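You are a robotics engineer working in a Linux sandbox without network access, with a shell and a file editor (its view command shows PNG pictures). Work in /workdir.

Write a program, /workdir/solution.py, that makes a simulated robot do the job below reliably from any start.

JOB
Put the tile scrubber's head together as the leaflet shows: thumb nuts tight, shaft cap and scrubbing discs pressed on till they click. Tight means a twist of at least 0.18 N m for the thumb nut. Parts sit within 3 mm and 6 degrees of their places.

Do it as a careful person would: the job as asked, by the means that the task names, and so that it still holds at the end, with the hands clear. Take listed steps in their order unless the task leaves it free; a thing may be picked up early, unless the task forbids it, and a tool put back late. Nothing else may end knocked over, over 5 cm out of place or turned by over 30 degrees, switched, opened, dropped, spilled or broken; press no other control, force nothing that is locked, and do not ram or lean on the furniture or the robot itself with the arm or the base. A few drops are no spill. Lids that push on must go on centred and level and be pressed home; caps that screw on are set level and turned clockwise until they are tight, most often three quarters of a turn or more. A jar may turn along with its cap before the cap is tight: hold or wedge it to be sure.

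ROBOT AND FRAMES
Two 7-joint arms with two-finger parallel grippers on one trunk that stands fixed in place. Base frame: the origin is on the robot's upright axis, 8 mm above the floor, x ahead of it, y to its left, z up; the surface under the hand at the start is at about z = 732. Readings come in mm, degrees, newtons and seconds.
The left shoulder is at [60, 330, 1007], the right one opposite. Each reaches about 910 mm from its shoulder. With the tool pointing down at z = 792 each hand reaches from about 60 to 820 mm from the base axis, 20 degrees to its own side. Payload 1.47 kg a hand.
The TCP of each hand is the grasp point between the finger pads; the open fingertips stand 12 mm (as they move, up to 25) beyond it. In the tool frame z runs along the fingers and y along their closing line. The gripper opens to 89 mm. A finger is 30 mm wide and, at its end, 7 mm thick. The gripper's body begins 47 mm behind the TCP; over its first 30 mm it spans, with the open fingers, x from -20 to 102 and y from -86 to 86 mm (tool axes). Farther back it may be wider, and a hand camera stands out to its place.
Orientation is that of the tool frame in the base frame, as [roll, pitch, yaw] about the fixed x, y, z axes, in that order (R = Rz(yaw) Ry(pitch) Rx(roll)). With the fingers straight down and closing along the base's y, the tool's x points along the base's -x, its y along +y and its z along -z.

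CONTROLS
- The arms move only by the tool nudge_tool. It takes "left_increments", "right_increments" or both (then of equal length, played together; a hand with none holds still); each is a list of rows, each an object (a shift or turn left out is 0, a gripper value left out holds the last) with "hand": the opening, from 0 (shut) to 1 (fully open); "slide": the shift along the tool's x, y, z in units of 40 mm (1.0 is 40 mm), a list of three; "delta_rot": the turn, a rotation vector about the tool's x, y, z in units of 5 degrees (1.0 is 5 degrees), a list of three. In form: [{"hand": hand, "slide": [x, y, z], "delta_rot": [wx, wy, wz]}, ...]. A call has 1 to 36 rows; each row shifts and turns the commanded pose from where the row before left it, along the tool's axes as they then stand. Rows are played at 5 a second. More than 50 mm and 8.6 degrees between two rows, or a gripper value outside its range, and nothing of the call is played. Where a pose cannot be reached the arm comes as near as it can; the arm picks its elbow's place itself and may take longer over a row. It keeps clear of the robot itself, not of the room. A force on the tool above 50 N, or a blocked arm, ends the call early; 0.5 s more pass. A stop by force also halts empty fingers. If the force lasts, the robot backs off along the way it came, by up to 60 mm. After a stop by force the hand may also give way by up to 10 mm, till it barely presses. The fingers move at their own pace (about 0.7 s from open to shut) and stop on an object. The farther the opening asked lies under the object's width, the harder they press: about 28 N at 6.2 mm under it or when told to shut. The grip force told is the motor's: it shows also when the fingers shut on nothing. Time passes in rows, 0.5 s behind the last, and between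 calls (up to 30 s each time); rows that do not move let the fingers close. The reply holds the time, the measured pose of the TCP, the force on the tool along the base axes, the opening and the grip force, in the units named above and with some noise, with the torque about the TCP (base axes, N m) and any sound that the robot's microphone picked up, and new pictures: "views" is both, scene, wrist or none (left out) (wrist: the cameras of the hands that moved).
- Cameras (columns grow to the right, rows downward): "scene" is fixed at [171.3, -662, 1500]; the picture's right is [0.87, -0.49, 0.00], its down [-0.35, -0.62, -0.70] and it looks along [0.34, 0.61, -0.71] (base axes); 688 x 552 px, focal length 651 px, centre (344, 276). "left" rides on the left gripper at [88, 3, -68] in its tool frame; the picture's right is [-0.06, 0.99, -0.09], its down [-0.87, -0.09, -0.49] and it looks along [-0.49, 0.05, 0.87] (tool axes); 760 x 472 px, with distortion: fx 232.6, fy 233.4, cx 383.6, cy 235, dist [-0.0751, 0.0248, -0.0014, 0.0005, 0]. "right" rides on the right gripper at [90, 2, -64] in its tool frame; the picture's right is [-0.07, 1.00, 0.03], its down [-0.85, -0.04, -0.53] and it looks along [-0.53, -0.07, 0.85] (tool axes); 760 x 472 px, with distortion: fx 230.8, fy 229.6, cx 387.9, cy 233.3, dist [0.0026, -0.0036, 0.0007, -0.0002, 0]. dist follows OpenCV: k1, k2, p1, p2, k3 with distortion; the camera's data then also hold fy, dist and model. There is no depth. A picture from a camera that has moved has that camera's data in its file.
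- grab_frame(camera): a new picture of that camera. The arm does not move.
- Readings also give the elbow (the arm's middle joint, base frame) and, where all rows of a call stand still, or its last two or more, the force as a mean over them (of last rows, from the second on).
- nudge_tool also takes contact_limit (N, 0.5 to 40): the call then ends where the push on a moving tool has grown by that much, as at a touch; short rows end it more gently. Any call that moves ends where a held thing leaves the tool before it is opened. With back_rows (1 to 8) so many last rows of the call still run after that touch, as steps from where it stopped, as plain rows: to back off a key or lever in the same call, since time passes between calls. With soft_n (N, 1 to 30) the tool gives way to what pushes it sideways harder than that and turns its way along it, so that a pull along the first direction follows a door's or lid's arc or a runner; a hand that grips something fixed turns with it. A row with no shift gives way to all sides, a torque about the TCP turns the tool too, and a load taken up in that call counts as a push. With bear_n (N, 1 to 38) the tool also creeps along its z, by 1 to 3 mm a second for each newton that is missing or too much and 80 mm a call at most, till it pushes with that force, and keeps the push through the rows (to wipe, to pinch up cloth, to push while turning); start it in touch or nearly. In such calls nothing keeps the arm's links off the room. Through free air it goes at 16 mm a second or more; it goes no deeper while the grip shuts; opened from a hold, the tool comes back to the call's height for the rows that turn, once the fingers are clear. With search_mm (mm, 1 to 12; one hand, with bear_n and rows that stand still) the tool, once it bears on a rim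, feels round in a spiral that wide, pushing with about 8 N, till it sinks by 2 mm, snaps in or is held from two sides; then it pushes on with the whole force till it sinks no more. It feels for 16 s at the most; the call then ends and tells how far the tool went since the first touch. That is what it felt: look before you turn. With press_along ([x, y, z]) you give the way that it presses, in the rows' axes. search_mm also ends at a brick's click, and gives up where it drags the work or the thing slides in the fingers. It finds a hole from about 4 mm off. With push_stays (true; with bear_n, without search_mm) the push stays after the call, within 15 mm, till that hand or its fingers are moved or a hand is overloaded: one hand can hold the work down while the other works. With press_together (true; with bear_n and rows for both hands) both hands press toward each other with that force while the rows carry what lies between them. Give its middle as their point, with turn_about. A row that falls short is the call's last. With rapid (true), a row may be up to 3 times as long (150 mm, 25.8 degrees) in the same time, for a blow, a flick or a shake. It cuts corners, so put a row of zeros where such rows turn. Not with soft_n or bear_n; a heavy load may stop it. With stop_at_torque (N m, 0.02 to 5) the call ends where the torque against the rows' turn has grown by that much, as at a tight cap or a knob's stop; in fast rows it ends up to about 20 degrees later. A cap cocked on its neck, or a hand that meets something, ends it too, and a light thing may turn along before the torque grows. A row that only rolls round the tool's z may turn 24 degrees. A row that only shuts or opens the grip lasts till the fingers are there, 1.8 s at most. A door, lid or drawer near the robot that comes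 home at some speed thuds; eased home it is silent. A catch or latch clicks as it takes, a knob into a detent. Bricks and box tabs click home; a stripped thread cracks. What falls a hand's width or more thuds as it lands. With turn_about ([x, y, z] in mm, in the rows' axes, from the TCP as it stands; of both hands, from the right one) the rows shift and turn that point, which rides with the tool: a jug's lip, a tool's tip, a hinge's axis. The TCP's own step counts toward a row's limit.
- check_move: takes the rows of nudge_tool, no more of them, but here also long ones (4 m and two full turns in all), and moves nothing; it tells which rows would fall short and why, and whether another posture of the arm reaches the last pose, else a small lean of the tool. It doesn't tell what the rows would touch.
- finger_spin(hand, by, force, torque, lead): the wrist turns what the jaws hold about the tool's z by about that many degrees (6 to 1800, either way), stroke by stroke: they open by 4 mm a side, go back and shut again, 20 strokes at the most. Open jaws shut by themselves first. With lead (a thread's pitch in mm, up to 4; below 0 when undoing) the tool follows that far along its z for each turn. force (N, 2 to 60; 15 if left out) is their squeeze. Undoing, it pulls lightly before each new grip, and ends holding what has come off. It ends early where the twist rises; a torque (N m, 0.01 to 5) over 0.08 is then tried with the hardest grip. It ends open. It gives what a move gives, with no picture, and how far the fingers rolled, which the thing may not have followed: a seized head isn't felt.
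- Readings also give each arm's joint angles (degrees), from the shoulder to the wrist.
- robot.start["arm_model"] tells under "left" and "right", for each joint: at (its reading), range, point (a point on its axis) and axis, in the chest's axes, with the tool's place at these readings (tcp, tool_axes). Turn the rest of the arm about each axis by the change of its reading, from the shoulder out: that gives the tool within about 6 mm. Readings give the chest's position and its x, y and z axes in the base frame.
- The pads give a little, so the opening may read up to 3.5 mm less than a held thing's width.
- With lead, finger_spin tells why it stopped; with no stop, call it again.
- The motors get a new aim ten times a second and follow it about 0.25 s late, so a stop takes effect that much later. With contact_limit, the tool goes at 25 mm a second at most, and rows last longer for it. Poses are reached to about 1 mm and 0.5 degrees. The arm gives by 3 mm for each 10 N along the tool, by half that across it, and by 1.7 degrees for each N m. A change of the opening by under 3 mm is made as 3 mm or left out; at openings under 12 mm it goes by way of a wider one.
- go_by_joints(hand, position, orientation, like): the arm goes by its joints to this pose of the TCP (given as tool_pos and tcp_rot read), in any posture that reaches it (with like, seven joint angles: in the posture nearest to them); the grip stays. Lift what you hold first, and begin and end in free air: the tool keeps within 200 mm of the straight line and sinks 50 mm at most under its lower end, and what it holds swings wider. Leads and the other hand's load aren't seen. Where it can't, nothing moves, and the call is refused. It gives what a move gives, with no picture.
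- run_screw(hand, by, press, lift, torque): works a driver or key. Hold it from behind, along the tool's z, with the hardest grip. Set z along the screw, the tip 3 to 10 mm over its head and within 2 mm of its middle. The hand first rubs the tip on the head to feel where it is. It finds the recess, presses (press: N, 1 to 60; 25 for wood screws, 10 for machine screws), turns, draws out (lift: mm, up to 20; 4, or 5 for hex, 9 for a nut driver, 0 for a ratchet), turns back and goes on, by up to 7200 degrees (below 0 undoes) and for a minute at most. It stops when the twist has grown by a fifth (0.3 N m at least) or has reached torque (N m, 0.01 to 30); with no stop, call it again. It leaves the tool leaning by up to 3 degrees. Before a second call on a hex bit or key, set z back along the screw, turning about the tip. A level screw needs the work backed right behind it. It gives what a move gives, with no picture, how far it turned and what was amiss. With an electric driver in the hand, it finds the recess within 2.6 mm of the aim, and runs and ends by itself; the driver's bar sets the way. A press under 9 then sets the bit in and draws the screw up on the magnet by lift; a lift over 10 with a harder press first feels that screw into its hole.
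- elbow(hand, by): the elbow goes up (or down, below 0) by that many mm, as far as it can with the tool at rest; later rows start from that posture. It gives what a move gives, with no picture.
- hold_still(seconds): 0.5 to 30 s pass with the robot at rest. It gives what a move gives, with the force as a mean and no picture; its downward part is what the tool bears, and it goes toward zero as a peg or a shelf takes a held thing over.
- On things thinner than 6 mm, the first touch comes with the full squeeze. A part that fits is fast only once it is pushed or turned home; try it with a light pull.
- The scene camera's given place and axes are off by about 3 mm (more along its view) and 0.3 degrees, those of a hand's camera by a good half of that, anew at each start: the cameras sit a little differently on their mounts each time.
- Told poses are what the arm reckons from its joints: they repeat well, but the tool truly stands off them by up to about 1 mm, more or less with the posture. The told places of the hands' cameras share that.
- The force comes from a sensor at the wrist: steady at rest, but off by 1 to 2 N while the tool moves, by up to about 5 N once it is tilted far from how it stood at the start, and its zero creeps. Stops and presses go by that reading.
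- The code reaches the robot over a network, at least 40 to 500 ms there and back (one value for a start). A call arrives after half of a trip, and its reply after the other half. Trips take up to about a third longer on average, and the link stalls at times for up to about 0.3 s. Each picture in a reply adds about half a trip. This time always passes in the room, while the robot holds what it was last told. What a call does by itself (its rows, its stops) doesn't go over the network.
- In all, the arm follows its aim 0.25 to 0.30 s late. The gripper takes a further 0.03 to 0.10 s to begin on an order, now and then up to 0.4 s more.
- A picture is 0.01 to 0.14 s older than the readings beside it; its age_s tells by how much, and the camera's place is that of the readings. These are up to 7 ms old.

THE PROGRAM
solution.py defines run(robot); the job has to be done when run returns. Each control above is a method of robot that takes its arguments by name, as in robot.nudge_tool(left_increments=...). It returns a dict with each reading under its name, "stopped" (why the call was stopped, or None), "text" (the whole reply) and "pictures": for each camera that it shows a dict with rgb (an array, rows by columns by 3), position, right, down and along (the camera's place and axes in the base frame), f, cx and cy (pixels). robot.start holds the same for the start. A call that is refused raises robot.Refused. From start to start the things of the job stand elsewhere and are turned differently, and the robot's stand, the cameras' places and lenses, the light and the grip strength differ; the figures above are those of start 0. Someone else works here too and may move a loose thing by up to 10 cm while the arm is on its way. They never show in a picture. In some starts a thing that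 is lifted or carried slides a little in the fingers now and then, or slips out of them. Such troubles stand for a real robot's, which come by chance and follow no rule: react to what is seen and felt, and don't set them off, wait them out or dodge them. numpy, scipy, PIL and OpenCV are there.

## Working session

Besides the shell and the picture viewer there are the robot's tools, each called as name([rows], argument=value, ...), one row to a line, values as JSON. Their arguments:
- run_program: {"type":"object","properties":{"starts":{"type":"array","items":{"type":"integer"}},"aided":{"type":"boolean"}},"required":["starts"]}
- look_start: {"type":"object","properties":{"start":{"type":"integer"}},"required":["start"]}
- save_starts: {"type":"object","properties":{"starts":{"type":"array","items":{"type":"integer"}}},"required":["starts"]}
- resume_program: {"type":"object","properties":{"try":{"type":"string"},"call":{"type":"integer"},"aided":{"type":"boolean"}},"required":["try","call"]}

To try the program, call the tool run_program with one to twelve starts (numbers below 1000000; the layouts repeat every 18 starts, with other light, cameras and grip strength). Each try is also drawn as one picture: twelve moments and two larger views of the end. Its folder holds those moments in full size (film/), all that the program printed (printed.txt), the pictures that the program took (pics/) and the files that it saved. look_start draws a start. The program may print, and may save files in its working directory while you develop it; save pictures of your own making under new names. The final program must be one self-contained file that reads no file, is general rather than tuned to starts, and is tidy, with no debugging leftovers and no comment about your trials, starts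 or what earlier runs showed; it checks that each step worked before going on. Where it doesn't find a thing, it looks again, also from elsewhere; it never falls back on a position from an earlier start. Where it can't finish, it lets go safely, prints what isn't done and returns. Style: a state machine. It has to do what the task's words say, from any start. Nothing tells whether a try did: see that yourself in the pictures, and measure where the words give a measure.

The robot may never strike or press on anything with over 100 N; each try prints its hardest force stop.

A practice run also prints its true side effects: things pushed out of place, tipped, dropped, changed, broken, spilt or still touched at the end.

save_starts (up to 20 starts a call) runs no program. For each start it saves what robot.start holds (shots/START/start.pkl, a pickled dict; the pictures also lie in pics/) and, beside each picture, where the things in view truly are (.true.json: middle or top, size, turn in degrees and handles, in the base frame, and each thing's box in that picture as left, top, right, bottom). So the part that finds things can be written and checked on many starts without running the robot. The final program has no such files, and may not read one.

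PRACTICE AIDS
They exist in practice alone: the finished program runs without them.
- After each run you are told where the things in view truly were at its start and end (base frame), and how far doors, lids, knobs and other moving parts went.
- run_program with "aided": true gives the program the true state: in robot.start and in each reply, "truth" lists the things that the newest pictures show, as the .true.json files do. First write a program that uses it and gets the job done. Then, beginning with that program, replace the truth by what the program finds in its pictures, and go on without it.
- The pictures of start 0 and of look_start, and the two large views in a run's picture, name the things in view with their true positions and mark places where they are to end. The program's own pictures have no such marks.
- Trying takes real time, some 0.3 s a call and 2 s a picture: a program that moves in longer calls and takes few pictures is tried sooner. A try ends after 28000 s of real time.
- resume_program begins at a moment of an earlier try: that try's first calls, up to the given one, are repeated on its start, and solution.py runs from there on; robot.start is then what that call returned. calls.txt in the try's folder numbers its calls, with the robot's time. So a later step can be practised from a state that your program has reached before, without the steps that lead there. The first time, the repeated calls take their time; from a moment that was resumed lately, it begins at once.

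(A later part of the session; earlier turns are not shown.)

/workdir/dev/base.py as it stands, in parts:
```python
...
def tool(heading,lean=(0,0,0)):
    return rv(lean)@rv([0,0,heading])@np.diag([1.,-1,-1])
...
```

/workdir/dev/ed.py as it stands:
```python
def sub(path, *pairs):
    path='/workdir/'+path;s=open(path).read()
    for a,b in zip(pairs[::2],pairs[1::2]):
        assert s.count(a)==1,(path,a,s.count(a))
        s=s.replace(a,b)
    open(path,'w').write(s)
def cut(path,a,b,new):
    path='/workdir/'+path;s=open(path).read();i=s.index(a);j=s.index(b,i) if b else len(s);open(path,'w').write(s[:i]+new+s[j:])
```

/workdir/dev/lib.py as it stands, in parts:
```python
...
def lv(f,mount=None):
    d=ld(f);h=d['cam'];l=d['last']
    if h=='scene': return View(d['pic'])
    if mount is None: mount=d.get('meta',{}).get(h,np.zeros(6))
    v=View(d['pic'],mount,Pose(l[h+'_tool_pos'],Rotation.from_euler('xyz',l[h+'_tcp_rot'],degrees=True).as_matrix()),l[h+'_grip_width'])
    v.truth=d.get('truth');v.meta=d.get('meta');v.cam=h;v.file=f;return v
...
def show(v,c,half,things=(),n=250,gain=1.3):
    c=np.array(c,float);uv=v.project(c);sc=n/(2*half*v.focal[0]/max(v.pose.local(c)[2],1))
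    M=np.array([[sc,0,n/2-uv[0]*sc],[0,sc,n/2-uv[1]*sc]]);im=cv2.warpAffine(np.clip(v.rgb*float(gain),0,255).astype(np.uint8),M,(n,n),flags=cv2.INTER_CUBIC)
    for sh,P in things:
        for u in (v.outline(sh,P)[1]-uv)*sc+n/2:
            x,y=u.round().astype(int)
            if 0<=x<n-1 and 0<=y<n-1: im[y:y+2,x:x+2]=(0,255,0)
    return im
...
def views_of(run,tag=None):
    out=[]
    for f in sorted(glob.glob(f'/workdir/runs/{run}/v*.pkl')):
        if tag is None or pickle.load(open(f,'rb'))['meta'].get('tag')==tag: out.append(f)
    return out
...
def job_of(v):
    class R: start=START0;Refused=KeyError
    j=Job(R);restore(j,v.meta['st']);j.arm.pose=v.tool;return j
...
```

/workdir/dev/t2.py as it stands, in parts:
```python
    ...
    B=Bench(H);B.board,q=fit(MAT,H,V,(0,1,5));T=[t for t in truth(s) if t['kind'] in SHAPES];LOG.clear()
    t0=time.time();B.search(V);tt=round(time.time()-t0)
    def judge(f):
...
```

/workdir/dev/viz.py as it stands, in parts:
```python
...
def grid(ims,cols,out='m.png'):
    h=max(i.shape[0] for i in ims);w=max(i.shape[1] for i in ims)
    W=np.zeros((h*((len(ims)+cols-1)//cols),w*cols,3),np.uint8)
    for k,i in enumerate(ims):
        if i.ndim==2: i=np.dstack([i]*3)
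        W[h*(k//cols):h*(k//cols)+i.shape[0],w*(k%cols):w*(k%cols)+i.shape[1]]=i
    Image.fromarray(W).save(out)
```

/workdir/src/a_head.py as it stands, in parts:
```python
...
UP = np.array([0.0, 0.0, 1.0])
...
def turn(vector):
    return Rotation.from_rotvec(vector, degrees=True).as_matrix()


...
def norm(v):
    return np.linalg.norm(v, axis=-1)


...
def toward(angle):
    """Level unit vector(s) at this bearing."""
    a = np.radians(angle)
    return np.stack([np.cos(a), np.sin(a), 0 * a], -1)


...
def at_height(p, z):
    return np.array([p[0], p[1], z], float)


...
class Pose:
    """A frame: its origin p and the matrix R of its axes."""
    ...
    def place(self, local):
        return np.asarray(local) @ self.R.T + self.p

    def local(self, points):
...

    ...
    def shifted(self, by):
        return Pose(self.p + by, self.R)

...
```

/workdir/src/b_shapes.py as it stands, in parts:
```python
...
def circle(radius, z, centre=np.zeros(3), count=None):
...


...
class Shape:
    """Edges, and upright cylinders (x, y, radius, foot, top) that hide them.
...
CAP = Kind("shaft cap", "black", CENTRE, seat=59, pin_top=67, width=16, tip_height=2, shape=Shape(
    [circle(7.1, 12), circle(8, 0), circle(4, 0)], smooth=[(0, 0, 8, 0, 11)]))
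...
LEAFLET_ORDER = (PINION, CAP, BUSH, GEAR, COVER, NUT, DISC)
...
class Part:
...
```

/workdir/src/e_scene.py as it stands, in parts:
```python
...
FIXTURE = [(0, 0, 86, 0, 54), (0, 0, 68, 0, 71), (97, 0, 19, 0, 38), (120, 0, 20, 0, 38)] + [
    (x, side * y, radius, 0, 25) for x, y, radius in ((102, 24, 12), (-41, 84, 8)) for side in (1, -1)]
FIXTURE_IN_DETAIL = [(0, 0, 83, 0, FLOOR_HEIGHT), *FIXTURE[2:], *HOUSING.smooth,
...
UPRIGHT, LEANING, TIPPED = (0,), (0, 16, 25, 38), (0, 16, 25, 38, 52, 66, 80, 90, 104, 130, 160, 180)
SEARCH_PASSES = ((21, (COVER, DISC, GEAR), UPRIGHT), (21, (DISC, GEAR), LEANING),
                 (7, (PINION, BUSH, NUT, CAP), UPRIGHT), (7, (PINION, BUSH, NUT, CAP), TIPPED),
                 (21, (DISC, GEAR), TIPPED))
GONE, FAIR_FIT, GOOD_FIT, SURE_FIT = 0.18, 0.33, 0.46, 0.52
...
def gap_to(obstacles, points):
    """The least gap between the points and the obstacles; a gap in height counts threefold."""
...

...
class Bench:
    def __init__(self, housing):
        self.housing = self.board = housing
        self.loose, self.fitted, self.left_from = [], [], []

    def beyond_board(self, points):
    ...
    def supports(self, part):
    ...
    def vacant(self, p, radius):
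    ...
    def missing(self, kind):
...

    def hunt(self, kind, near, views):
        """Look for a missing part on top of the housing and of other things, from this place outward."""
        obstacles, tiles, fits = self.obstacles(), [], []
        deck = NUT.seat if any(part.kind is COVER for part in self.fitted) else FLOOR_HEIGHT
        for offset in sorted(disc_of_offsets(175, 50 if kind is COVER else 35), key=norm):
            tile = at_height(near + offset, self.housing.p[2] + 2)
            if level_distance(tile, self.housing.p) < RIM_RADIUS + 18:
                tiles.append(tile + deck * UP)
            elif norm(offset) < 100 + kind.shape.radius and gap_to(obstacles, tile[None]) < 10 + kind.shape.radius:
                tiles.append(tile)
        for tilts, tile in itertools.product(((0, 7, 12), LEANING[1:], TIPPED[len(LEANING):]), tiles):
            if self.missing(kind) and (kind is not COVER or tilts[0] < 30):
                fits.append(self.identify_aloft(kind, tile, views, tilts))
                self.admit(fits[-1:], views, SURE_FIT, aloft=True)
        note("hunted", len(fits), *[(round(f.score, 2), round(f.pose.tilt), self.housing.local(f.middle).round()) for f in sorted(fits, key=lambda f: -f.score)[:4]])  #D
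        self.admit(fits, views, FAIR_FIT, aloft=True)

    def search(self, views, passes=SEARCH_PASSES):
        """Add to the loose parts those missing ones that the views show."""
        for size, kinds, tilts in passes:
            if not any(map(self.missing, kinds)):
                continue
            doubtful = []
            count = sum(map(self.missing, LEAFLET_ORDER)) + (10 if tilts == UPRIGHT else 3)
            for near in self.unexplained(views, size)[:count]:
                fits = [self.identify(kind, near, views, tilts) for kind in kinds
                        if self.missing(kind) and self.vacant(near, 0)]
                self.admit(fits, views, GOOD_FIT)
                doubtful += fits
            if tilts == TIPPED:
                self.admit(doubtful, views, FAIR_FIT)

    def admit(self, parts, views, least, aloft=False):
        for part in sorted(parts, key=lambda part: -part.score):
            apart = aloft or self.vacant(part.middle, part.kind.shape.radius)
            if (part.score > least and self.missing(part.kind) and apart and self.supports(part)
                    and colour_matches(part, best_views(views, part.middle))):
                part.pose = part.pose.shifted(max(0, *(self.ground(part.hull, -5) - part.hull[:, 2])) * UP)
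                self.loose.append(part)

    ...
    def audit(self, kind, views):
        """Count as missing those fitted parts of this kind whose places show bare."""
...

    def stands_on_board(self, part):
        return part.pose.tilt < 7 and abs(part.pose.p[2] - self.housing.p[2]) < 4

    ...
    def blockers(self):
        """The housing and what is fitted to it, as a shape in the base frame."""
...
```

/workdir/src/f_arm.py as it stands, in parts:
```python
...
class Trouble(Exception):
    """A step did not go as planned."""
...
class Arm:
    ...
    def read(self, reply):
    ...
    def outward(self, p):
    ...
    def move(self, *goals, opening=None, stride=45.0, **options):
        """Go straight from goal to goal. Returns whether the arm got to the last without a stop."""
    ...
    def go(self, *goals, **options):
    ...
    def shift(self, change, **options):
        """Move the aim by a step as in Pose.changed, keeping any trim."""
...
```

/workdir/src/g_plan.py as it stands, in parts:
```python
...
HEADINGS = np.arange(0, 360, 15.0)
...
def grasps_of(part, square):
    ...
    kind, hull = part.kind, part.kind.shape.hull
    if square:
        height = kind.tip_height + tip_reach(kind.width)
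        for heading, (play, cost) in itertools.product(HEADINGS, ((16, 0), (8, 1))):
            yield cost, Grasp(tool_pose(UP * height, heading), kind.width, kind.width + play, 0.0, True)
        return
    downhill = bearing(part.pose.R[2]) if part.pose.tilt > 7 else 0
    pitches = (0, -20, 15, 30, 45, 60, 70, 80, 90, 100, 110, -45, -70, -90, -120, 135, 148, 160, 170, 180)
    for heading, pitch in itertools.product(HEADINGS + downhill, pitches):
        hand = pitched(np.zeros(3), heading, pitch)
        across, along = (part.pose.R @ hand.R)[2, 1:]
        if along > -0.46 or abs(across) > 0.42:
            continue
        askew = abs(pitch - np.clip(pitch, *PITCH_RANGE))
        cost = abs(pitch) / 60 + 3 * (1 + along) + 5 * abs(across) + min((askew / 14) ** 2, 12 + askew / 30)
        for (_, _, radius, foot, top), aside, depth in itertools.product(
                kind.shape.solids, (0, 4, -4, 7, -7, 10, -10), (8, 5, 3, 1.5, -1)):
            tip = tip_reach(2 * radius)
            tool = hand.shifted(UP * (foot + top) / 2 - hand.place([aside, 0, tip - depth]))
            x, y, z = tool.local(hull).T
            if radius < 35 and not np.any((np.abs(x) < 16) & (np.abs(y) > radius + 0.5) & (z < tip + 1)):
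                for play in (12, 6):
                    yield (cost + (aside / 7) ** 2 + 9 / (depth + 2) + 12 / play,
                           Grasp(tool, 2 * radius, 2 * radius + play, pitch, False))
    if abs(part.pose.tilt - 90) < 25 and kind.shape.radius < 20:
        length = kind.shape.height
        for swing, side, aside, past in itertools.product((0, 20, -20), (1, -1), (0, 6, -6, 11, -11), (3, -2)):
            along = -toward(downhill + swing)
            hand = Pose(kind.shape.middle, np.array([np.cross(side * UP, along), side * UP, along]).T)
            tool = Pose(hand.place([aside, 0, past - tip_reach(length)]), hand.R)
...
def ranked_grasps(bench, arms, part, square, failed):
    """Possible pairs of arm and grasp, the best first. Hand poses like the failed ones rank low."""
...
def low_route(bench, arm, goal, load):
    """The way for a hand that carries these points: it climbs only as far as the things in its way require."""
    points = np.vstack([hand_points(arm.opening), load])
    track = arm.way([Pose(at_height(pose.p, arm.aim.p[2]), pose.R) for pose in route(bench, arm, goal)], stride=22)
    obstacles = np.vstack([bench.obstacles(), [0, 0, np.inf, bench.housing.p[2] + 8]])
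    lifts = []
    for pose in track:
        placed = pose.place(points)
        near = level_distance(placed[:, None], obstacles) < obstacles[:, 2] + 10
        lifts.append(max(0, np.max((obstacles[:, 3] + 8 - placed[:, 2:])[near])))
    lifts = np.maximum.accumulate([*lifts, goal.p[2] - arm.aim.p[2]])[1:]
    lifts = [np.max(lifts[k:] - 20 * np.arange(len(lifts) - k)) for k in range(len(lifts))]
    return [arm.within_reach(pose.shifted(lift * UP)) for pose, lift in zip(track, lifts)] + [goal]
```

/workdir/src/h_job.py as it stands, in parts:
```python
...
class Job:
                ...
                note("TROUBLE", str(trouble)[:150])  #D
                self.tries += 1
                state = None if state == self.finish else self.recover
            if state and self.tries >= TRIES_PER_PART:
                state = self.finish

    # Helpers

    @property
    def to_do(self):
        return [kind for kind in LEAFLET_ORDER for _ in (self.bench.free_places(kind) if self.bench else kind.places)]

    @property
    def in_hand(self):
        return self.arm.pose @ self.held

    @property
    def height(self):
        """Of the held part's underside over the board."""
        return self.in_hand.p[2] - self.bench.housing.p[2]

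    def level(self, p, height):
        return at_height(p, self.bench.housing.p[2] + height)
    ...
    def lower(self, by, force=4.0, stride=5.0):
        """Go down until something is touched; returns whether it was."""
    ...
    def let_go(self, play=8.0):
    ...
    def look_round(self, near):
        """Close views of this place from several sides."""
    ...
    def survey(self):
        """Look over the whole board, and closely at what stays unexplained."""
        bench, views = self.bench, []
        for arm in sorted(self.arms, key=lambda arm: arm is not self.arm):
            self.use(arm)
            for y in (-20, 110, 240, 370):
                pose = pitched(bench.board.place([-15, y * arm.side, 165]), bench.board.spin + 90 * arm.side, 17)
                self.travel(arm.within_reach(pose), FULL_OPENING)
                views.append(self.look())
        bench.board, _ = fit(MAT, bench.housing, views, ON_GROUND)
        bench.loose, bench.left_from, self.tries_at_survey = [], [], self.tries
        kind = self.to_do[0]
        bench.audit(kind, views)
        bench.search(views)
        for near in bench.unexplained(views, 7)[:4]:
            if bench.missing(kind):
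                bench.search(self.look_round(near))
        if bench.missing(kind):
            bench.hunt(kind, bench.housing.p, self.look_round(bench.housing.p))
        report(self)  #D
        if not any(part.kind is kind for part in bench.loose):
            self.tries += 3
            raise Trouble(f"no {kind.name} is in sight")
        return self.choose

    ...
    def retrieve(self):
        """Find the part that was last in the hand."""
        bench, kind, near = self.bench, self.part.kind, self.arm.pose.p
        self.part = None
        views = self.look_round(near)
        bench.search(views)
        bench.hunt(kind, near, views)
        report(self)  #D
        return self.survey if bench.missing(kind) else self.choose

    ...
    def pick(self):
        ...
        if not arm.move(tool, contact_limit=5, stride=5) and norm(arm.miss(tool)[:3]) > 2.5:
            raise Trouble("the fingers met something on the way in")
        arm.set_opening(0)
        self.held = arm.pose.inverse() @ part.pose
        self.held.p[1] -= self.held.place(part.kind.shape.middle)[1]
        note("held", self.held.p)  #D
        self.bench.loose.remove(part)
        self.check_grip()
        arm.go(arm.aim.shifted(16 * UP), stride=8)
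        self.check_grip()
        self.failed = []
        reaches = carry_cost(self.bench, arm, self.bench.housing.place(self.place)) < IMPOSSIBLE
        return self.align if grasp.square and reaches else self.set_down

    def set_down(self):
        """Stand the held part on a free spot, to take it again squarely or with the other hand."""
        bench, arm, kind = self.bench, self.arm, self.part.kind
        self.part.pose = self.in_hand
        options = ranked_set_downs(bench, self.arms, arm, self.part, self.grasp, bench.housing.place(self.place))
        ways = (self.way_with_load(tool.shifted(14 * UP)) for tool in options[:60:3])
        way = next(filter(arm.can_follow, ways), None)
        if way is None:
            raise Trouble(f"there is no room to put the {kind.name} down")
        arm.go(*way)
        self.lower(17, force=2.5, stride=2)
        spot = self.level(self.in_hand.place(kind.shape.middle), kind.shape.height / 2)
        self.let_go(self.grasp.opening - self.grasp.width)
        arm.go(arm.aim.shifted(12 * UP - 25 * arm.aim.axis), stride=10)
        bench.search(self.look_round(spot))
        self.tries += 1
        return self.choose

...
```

View /workdir/m.png

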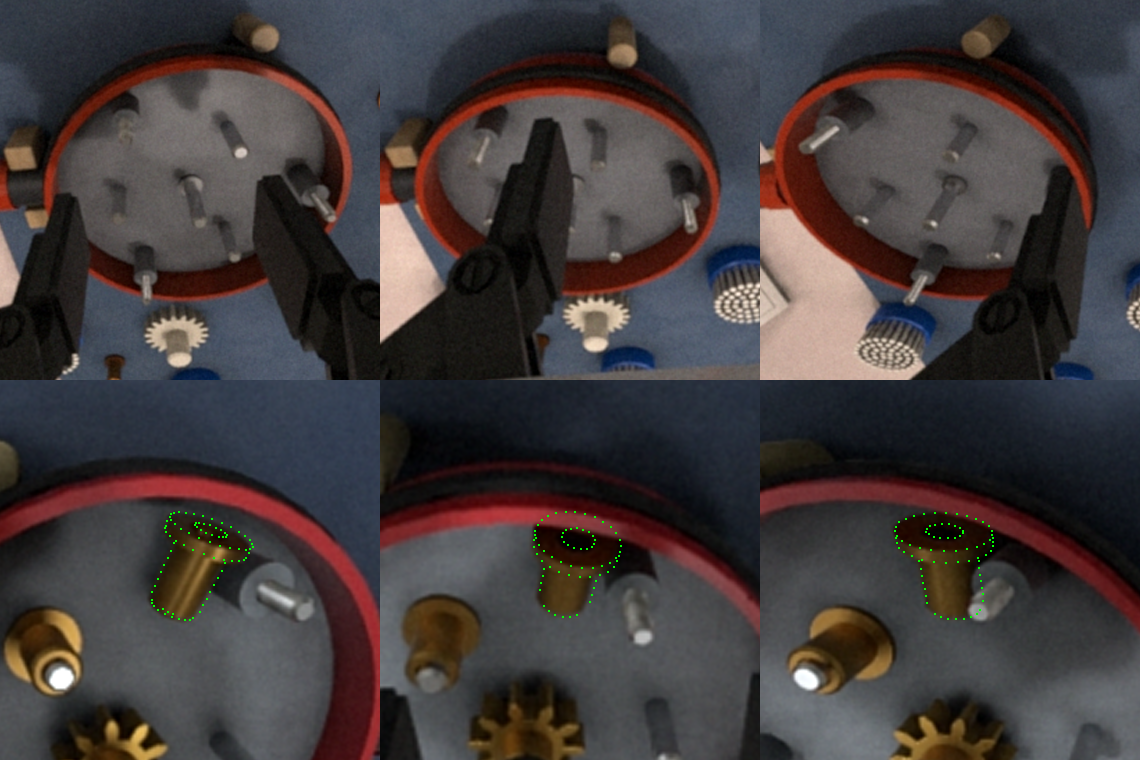

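```bash
cd /workdir && python3 - <<'E'
exec(open('dev/ed.py').read())
sub('src/e_scene.py',
'(x, side * y, radius, 0, 25)','(x, side * y, radius, 0, 33)',
'''self.loose, self.fitted, self.left_from = [], [], []
''','''self.loose, self.fitted = [], []
        self.left_from, self.mirages = [], []   # where parts have gone from, and where a closer look found none
''',
'''    def search(self, views, passes=SEARCH_PASSES):
        """Add to the loose parts those missing ones that the views show."""
        for size, kinds, tilts in passes:
            if not any(map(self.missing, kinds)):
                continue
            doubtful = []
''','''    def search(self, views, passes=SEARCH_PASSES, least=GOOD_FIT):
        """Add to the loose parts those missing ones that the views show well. Returns the doubtful ones."""
        doubtful = []
        for size, kinds, tilts in passes:
            if not any(map(self.missing, kinds)):
                continue
''','''                self.admit(fits, views, GOOD_FIT)
                doubtful += fits
            if tilts == TIPPED:
                self.admit(doubtful, views, FAIR_FIT)
''','''                self.admit(fits, views, least)
                doubtful += fits
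        return [part for part in doubtful if self.vacant(part.middle, part.kind.shape.radius)]
''',
'''        """Look for a missing part on top of the housing and of other things, from this place outward."""
        obstacles, tiles, fits = self.obstacles(), [], []
''','''        """Look for a missing part on the ground and on top of other things, from this place outward."""
        fits = [part for part in self.search(views, least=SURE_FIT) if part.kind is kind or part.score > GOOD_FIT]
        obstacles, tiles = self.obstacles(), []
''',
'''            if (part.score > least and self.missing(part.kind) and apart and self.supports(part)
''','''            doubt = 0.08 * sum(norm(part.middle - p) < 12 for p in self.mirages)
            if (part.score > least + doubt and self.missing(part.kind) and apart and self.supports(part)
''',
'''    def stands_on_board(self, part):
''','''    @property
    def carry_height(self):
        """Of a carried part over the board: low, unless another part is unaccounted for."""
        return 42.0 if sum(map(self.missing, LEAFLET_ORDER)) > 1 else 16.0

    def stands_on_board(self, part):
''')
sub('src/g_plan.py','bench.housing.p[2] + 8]])','bench.housing.p[2] + bench.carry_height - 8]])',
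'''    for heading, pitch in itertools.product(HEADINGS + downhill, pitches):
''','''    waists = [(radius, (foot + top) / 2) for _, _, radius, foot, top in kind.shape.solids if radius < 35]
    waists += [(radius, top - 1.5) for _, _, radius, foot, top in kind.shape.smooth if top - foot > 15]
    for heading, pitch in itertools.product(HEADINGS + downhill, pitches):
''',
'''        for (_, _, radius, foot, top), aside, depth in itertools.product(
                kind.shape.solids, (0, 4, -4, 7, -7, 10, -10), (8, 5, 3, 1.5, -1)):
''','''        for (radius, height), aside, depth in itertools.product(waists, (0, 4, -4, 7, -7, 11, -11), (8, 5, 3, 1.5, -1)):
''','UP * (foot + top) / 2 - hand','UP * height - hand','if radius < 35 and not np.any','if not np.any',
'for play in (12, 6):','for play in (12, 6, 3):')
sub('src/h_job.py',
'''        bench.audit(kind, views)
        bench.search(views)
''','''        bench.audit(kind, views)
        doubtful = bench.search(views)
''',
'''            bench.hunt(kind, bench.housing.p, self.look_round(bench.housing.p))
''','''            bench.hunt(kind, bench.housing.p, views + self.look_round(bench.housing.p))
        bench.admit(doubtful, views, FAIR_FIT)
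''',
'''        views = self.look_round(near)
        bench.search(views)
        bench.hunt(kind, near, views)
''','''        bench.hunt(kind, near, self.look_round(near))
''',
'''            bench.search(views)
            raise Trouble(f"the {part.kind.name} is not where it was seen")
''','''            bench.mirages.append(part.middle)
            bench.hunt(part.kind, part.middle, views, GOOD_FIT)
            self.part = None
            raise Trouble(f"the {part.kind.name} is not where it was seen")
''',
'''        arm.go(arm.aim.shifted(16 * UP), stride=8)
''','''        if not arm.shift(16 * UP, stride=8, contact_limit=10):
            arm.move(tool, stride=8)
            self.let_go()
            raise Trouble(f"the {part.kind.name} does not come up")
''',
'tool.shifted(14 * UP)','tool.shifted(bench.carry_height * UP)','self.lower(17, force=2.5, stride=2)','self.lower(bench.carry_height + 3, force=2.5, stride=2)',
'''        bench.search(self.look_round(spot))
''','''        bench.hunt(kind, spot, self.look_round(spot))
''')
sub('src/e_scene.py','def hunt(self, kind, near, views):','def hunt(self, kind, near, views, least=FAIR_FIT):','self.admit(fits, views, FAIR_FIT, aloft=True)','self.admit(fits, views, least, aloft=True)')
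E
sed -i 's/t0=time.time();B.search(V);/t0=time.time();B.admit(B.search(V),V,FAIR_FIT);/' dev/t2.py
cat > dev/t3.py <<'E'
exec(open('dev/lib.py').read())
def note(*a): print(*a)
v=lv(views_of('019_start20','inspect')[-1]);j=job_of(v);b=j.bench;p=j.part
t=time.time();o=ranked_grasps(b,j.arms,p,False,[]);print(time.time()-t,len(o),[(g.pitch,g.opening,g.tool.local(p.kind.shape.middle)) for a,g in o[:3]])
V=[lv(f) for f in views_of('019_start28','retrieve')[4:8]];j=job_of(V[0]);b=j.bench
for v in V: v.blockers=b.blockers()
t=time.time();b.hunt(CAP,j.arm.aim.p,V);print(time.time()-t,[(b.housing.local(p.middle),p.pose.tilt,p.score) for p in b.loose if p.kind is CAP])
F=Shape([circle(1,0)],smooth=FIXTURE[2:]);F=Shape([circle(r,t,np.array([x,y,0])) for x,y,r,f,t in FIXTURE[2:]],smooth=FIXTURE[2:])
for v in V: v.blockers=None
viz.grid([show(v,b.housing.place([20,0,40]),130,[(F,b.housing)],n=480) for v in V[1:]],3)
E
python3 dev/t3.py
```

```text
grasp costs [37.99 43.1  51.73]
16.676063299179077 3 [(135, np.float64(26.0), array([-17.01,   0.  ,  13.69])), (135, np.float64(26.0), array([-17.01,   0.  ,  15.69])), (-120, np.float64(26.0), array([18.36, -0.  , 15.45]))]
hunted 88 (0.51, 91, array([-10., -49.,  41.])) (0.47, 2, array([ 32., -56.,  48.])) (0.47, 11, array([ 33., -55.,  49.])) (0.46, 4, array([-65.,  -0.,  48.]))
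72.4858124256134 [(array([-10.34, -49.  ,  41.17]), 91.28238190512714, 0.5130196823200915)]
```

View /workdir/m.png

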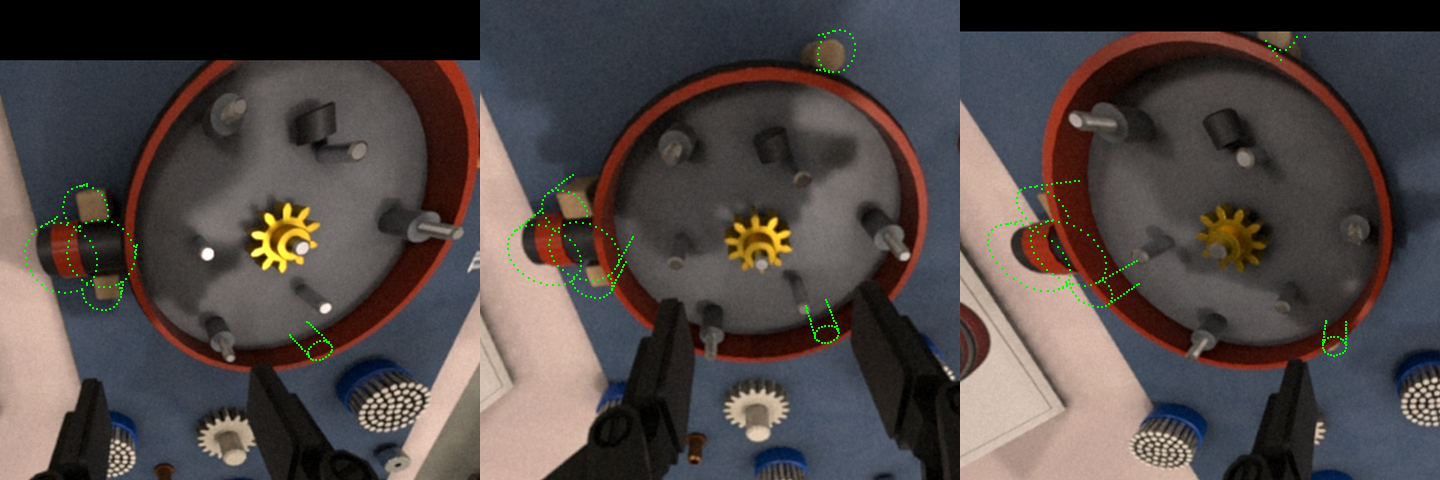

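```bash
cd /workdir && sed -i 's/(-41, 84, 8)/(-39, 83, 8)/' src/e_scene.py && cat > dev/mc.py <<'E'
exec(open('dev/lib.py').read())
import copy
res=[]
def note(*a): res.append(a[1][0] if len(a[1]) else 9999)
v=lv(views_of('019_start20','inspect')[-1]);j=job_of(v);b=j.bench;b.loose=[];F=list(b.fitted)
rng=np.random.default_rng(int(sys.argv[1]))
for kind,nf,tilt,inside in eval(sys.argv[2]):
    b.fitted=F[:nf];ob=b.obstacles();res.clear()
    while len(res)<10:
        r=np.sqrt(rng.uniform(25**2,72**2)) if inside else rng.uniform(88,88+kind.shape.radius+6);a=rng.uniform(0,360)
        P=Pose(np.zeros(3),turn(tilt*toward(rng.uniform(0,360))));h=P.place(kind.shape.hull)
        P=P.shifted(b.housing.place(r*toward(a)+(34.3 if inside else 0)*UP)-at_height(P.place(kind.shape.middle),h[:,2].min()))
        p=Part(kind,P)
        if gap_to(ob,p.hull)<0: continue
        b.loose=[p];ranked_grasps(b,j.arms,p,False,[]);b.loose=[]
    print(kind.name,tilt,inside,np.sort(res).round(),flush=True)
E
(timeout 560 python3 dev/mc.py 1 "[(CAP,1,0,1),(CAP,1,90,1),(CAP,1,90,0),(NUT,1,90,0),(NUT,1,180,0),(PINION,0,0,1)]" & timeout 560 python3 dev/mc.py 2 "[(BUSH,3,0,1),(BUSH,3,102,1),(BUSH,3,102,0)]"; wait)
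```

```text
shaft cap 0 1 [ 5.  6.  7.  8.  8.  9.  9. 15. 16. 16.]
shaft cap 90 1 [  11.   11.   12.   13.   19.   24.   25.   27.   30. 1008.]
```

```bash
cd /workdir && ls && wc -l src/*.py && cat dev/mk && ls runs | tail -5
```

```text
dev
l.png
m.png
pics
runs
shots
solution.py
src
start0
summ.py
  100 src/a_head.py
  141 src/b_shapes.py
  130 src/c_view.py
   81 src/d_fit.py
   32 src/e_find.py
  285 src/e_scene.py
  165 src/f_arm.py
  169 src/g_plan.py
  494 src/h_job.py
 1597 total
#!/bin/bash
# mk            -> dev build;  mk final -> clean build;  mk STATEFILE -> dev build resuming from that state
cd /workdir
if [ "$1" = final ]; then cat src/*.py | grep -v '#D$' > solution.py
else
  cat src/*.py dev/spy.py > solution.py
  [ -n "$EXTRA" ] && cat $EXTRA >> solution.py
  if [ -n "$1" ]; then
    python3 - "$1" <<'P'
import sys
s=open('solution.py').read()
s=s.replace("        state = self.locate\n","        state = restore(self, pickle.loads(%r))\n"%open(sys.argv[1],'rb').read())
open('solution.py','w').write(s)
P
  fi
fi
python3 -c "import solution" && wc -l solution.py
019_start25
019_start28
019_start29
019_start34
019_start36
```

```bash
cd /workdir && cat src/a_head.py src/b_shapes.py
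```

```text
"""Assemble the tile scrubber's head in the order of its leaflet."""
import itertools
from dataclasses import dataclass
from functools import cached_property

import cv2
import numpy as np
from scipy import ndimage
from scipy.spatial.transform import Rotation

UP = np.array([0.0, 0.0, 1.0])


# ---------------------------------------------------------------------------------------------
# Geometry (mm and degrees throughout)
# ---------------------------------------------------------------------------------------------

def turn(vector):
    return Rotation.from_rotvec(vector, degrees=True).as_matrix()


def turn_vector(matrix):
    return Rotation.from_matrix(matrix).as_rotvec(degrees=True)


def wrap(angle, period=360.0):
    return (angle + period / 2) % period - period / 2


def norm(v):
    return np.linalg.norm(v, axis=-1)


def unit(v):
    return v / np.maximum(norm(v), 1e-9)[..., None]


def toward(angle):
    """Level unit vector(s) at this bearing."""
    a = np.radians(angle)
    return np.stack([np.cos(a), np.sin(a), 0 * a], -1)


def bearing(v):
    return np.degrees(np.arctan2(v[1], v[0]))


def level_distance(a, b):
    return norm(np.asarray(a)[..., :2] - np.asarray(b)[..., :2])


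def at_height(p, z):
    return np.array([p[0], p[1], z], float)


def lean_to(axis):
    """Rotation vector of the least turn that takes the vertical to this axis."""
    return toward(bearing(axis) + 90) * np.degrees(np.arccos(np.clip(axis[2], -1, 1)))


class Pose:
    """A frame: its origin p and the matrix R of its axes."""

    def __init__(self, p, R=np.eye(3)):
        self.p, self.R = np.array(p, float), np.array(R, float)

    def place(self, local):
        return np.asarray(local) @ self.R.T + self.p

    def local(self, points):
        return (np.asarray(points) - self.p) @ self.R

    def __matmul__(self, other):
        return Pose(self.place(other.p), self.R @ other.R)

    def inverse(self):
        return Pose(-self.p @ self.R, self.R.T)

    def shifted(self, by):
        return Pose(self.p + by, self.R)

    def changed(self, step):
        """Shifted by step[:3] and turned about its origin by the rotation vector step[3:]."""
        return Pose(self.p + step[:3], turn(step[3:]) @ self.R)

    @property
    def axis(self):
        return self.R[:, 2]

    @property
    def tilt(self):
        return float(norm(lean_to(self.axis)))

    @property
    def spin(self):
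        return bearing(turn(-lean_to(self.axis)) @ self.R[:, 0])


def standing(p, spin=0.0):
    return Pose(p, turn(UP * spin))


# ---------------------------------------------------------------------------------------------
# The parts: z runs along a part's axis, from its underside
# ---------------------------------------------------------------------------------------------

AXLE_CIRCLE, STUD_CIRCLE, RIM_RADIUS, RIM_HEIGHT, FLOOR_HEIGHT = 42.0, 64.0, 81.75, 54.0, 34.0
CENTRE = np.zeros((1, 3))
AXLES = AXLE_CIRCLE * toward(np.array([0.0, 120.0, 240.0]))
STUDS = STUD_CIRCLE * toward(np.array([60.0, 180.0, 300.0]))


def circle(radius, z, centre=np.zeros(3), count=None):
    angles = np.linspace(0, 360, count or int(8 * np.sqrt(radius)), endpoint=False)
    return centre + radius * toward(angles) + z * UP, toward(angles + 90)


def rims(solid):
    """Points round the foot and the top of an upright cylinder (x, y, radius, foot, top)."""
    x, y, radius, foot, top = solid
    return np.vstack([circle(radius, z, np.array([x, y, 0.0]))[0] for z in (foot, top)])


def teeth(count, z, flank):
    """Edge points of a gear's face; flank lists (radius, half width) along a tooth."""
    points, tangents = [], []
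    for k, side, (a, b) in itertools.product(range(count), (1, -1), zip(flank, flank[1:])):
        a, b = (turn(UP * 360 * k / count) @ [r, side * w, z] for r, w in (a, b))
        points.append((a + b) / 2)
        tangents.append(unit(b - a))
    return np.array(points), np.array(tangents)


class Shape:
    """Edges, and upright cylinders (x, y, radius, foot, top) that hide them.

    Smooth cylinders also show their two sides as edges. period is the least turn about the axis
    after which the shape looks the same, None for a round one.
    """

    def __init__(self, edges, smooth=(), rough=(), period=None):
        self.points = np.vstack([e[0] for e in edges])
        self.tangents = np.vstack([e[1] for e in edges])
        self.smooth = np.array(smooth, float).reshape(-1, 5)
        self.solids = np.array([*smooth, *rough], float).reshape(-1, 5)
        self.period = period
        self.hull = np.vstack([self.points[:1]] + [rims(solid) for solid in self.solids])
        self.radius, self.height = norm(self.hull[:, :2]).max(), self.hull[:, 2].max()
        self.middle = UP * self.height / 2

    def hides(self, points, eye, margin=-0.15):
        ray = (eye - points)[:, None]
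        offset = points[:, None, :2] - self.solids[:, :2]
        radius, foot, top = self.solids[:, 2:].T
        a = np.sum(ray[..., :2] ** 2, -1) + 1e-9
        b = np.sum(offset * ray[..., :2], -1)
        root = np.sqrt(np.maximum(b * b - a * (np.sum(offset ** 2, -1) - (radius + margin) ** 2), 0))
        ends = (np.array([foot - margin, top + margin])[:, None] - points[:, 2:]) / (ray[..., 2] + 1e-9)
        enters = np.maximum(np.maximum((-b - root) / a, ends.min(0)), 0)
        return np.any(enters < np.minimum((-b + root) / a, ends.max(0)), 1)

    def edges_seen_from(self, eye):
        points, tangents = [self.points], [self.tangents]
        for x, y, radius, foot, top in self.smooth:
            away = eye - [x, y, 0]
            spread = np.degrees(np.arccos(min(1.0, radius / max(norm(away[:2]), 1e-6))))
            count = int((top - foot) * norm(unit(away)[:2]) / 1.8) if spread > 40 else 0
            heights = foot + (top - foot) * (np.arange(count)[:, None] + 0.5) / max(count, 1)
            for side in (1, -1):
                points.append([x, y, 0] + radius * toward(bearing(away) + side * spread) + heights * UP)
                tangents.append(np.tile(UP, (count, 1)))
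        points, tangents = np.vstack(points), np.vstack(tangents)
        seen = ~self.hides(points, eye)
        return points[seen], tangents[seen]


RIM_EDGES = [circle(RIM_RADIUS, RIM_HEIGHT, count=90), circle(RIM_RADIUS - 4, RIM_HEIGHT, count=90)]
RIM = Shape(RIM_EDGES)
HOUSING = Shape(
    RIM_EDGES + [circle(4, 65.8), circle(7, 37)] + [circle(4, 58.8, c) for c in AXLES]
    + [circle(7.1, 54, c) for c in STUDS] + [circle(3, 70, c) for c in STUDS],
    smooth=[(0, 0, 3.9, 37, 66)] + [(x, y, 3.9, 38, 59) for x, y, _ in AXLES]
    + [(x, y, 7.1, 40, 54) for x, y, _ in STUDS] + [(x, y, 3, 54, 70) for x, y, _ in STUDS],
    period=120)
PINION_FLANK = [(11.5, 1.73), (13.2, 1.87), (15, 2.02), (17.5, 0.72)]
GEAR_FLANK = [(23.5, 2.4), (26.5, 2.15), (29.5, 0.9)]


@dataclass(eq=False)
class Kind:
    """A kind of part. Heights on the housing count from the board, those on the part from its underside."""
    name: str
    colour: str
    places: np.ndarray
    seat: float         # height of its underside when it is home
    pin_top: float      # height at which it meets what it goes onto
    width: float        # where it is gripped
    tip_height: float   # how far down the fingertips reach on it
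    shape: Shape


PINION = Kind("pinion", "brass", CENTRE, seat=37, pin_top=67, width=16, tip_height=13.5, shape=Shape(
    [circle(7.7, 22), circle(4.1, 22), circle(4.2, 0), teeth(10, 12, PINION_FLANK), teeth(10, 0, PINION_FLANK)],
    smooth=[(0, 0, 8, 12, 21.5)], rough=[(0, 0, 17.6, 0, 12)], period=36))
CAP = Kind("shaft cap", "black", CENTRE, seat=59, pin_top=67, width=16, tip_height=2, shape=Shape(
    [circle(7.1, 12), circle(8, 0), circle(4, 0)], smooth=[(0, 0, 8, 0, 11)]))
BUSH = Kind("bush", "brass", AXLES, seat=34, pin_top=60, width=14, tip_height=8, shape=Shape(
    [circle(6.2, 22), circle(4.1, 22), circle(11, 3), circle(11, 0), circle(4.2, 0)],
    smooth=[(0, 0, 7, 3, 21), (0, 0, 11, 0, 3)]))
GEAR = Kind("gear", "pale", AXLES, seat=37, pin_top=56, width=20.6, tip_height=19, shape=Shape(
    [circle(10.2, 33), circle(7.3, 0), teeth(18, 12, GEAR_FLANK), teeth(18, 0, GEAR_FLANK)],
    smooth=[(0, 0, 10.3, 12, 33)], rough=[(0, 0, 29.6, 0, 12)], period=20))
COVER = Kind("cover", "black", CENTRE, seat=54, pin_top=71, width=24.5, tip_height=6, shape=Shape(
    [circle(82, 4, count=90), circle(12, 23)] + [circle(11.7, 4, c) for c in AXLES]
    + [circle(3.6, 4, c) for c in STUDS], smooth=[(0, 0, 12, 4, 23), (0, 0, 82, 0, 4)], period=120))
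NUT = Kind("thumb nut", "pale", STUDS, seat=58, pin_top=71, width=25, tip_height=5, shape=Shape(
    [circle(12.3, 16, count=37), circle(3.1, 16), circle(12.4, 5), circle(8, 0), circle(3.15, 0)],
    smooth=[(0, 0, 12.4, 5, 16), (0, 0, 8, 0, 5)]))
DISC = Kind("scrubbing disc", "pale", AXLES, seat=60, pin_top=71, width=55.6, tip_height=3, shape=Shape(
    [circle(27.75, 0), circle(27.75, 13.5)] + [circle(2.3, 31, 25 * toward(15.0 * k), count=5) for k in range(24)],
    smooth=[(0, 0, 27.75, 0, 13.5)], rough=[(0, 0, 26, 13.5, 31)], period=15))
SEARCH_SHAPES = {
    NUT: Shape([(NUT.shape.points, NUT.shape.tangents), (circle(12.4, 10.5, count=60)[0], np.tile(UP, (60, 1)))],
               NUT.shape.smooth),
    COVER: Shape([circle(82, 4, count=90), circle(12, 23)], COVER.shape.smooth)}
LEAFLET_ORDER = (PINION, CAP, BUSH, GEAR, COVER, NUT, DISC)


@dataclass(eq=False)
class Part:
    kind: Kind
    pose: Pose
    score: float = 1.0

    @property
    def middle(self):
        return self.pose.place(self.kind.shape.middle)

    @property
    def hull(self):
        return self.pose.place(self.kind.shape.hull)
```

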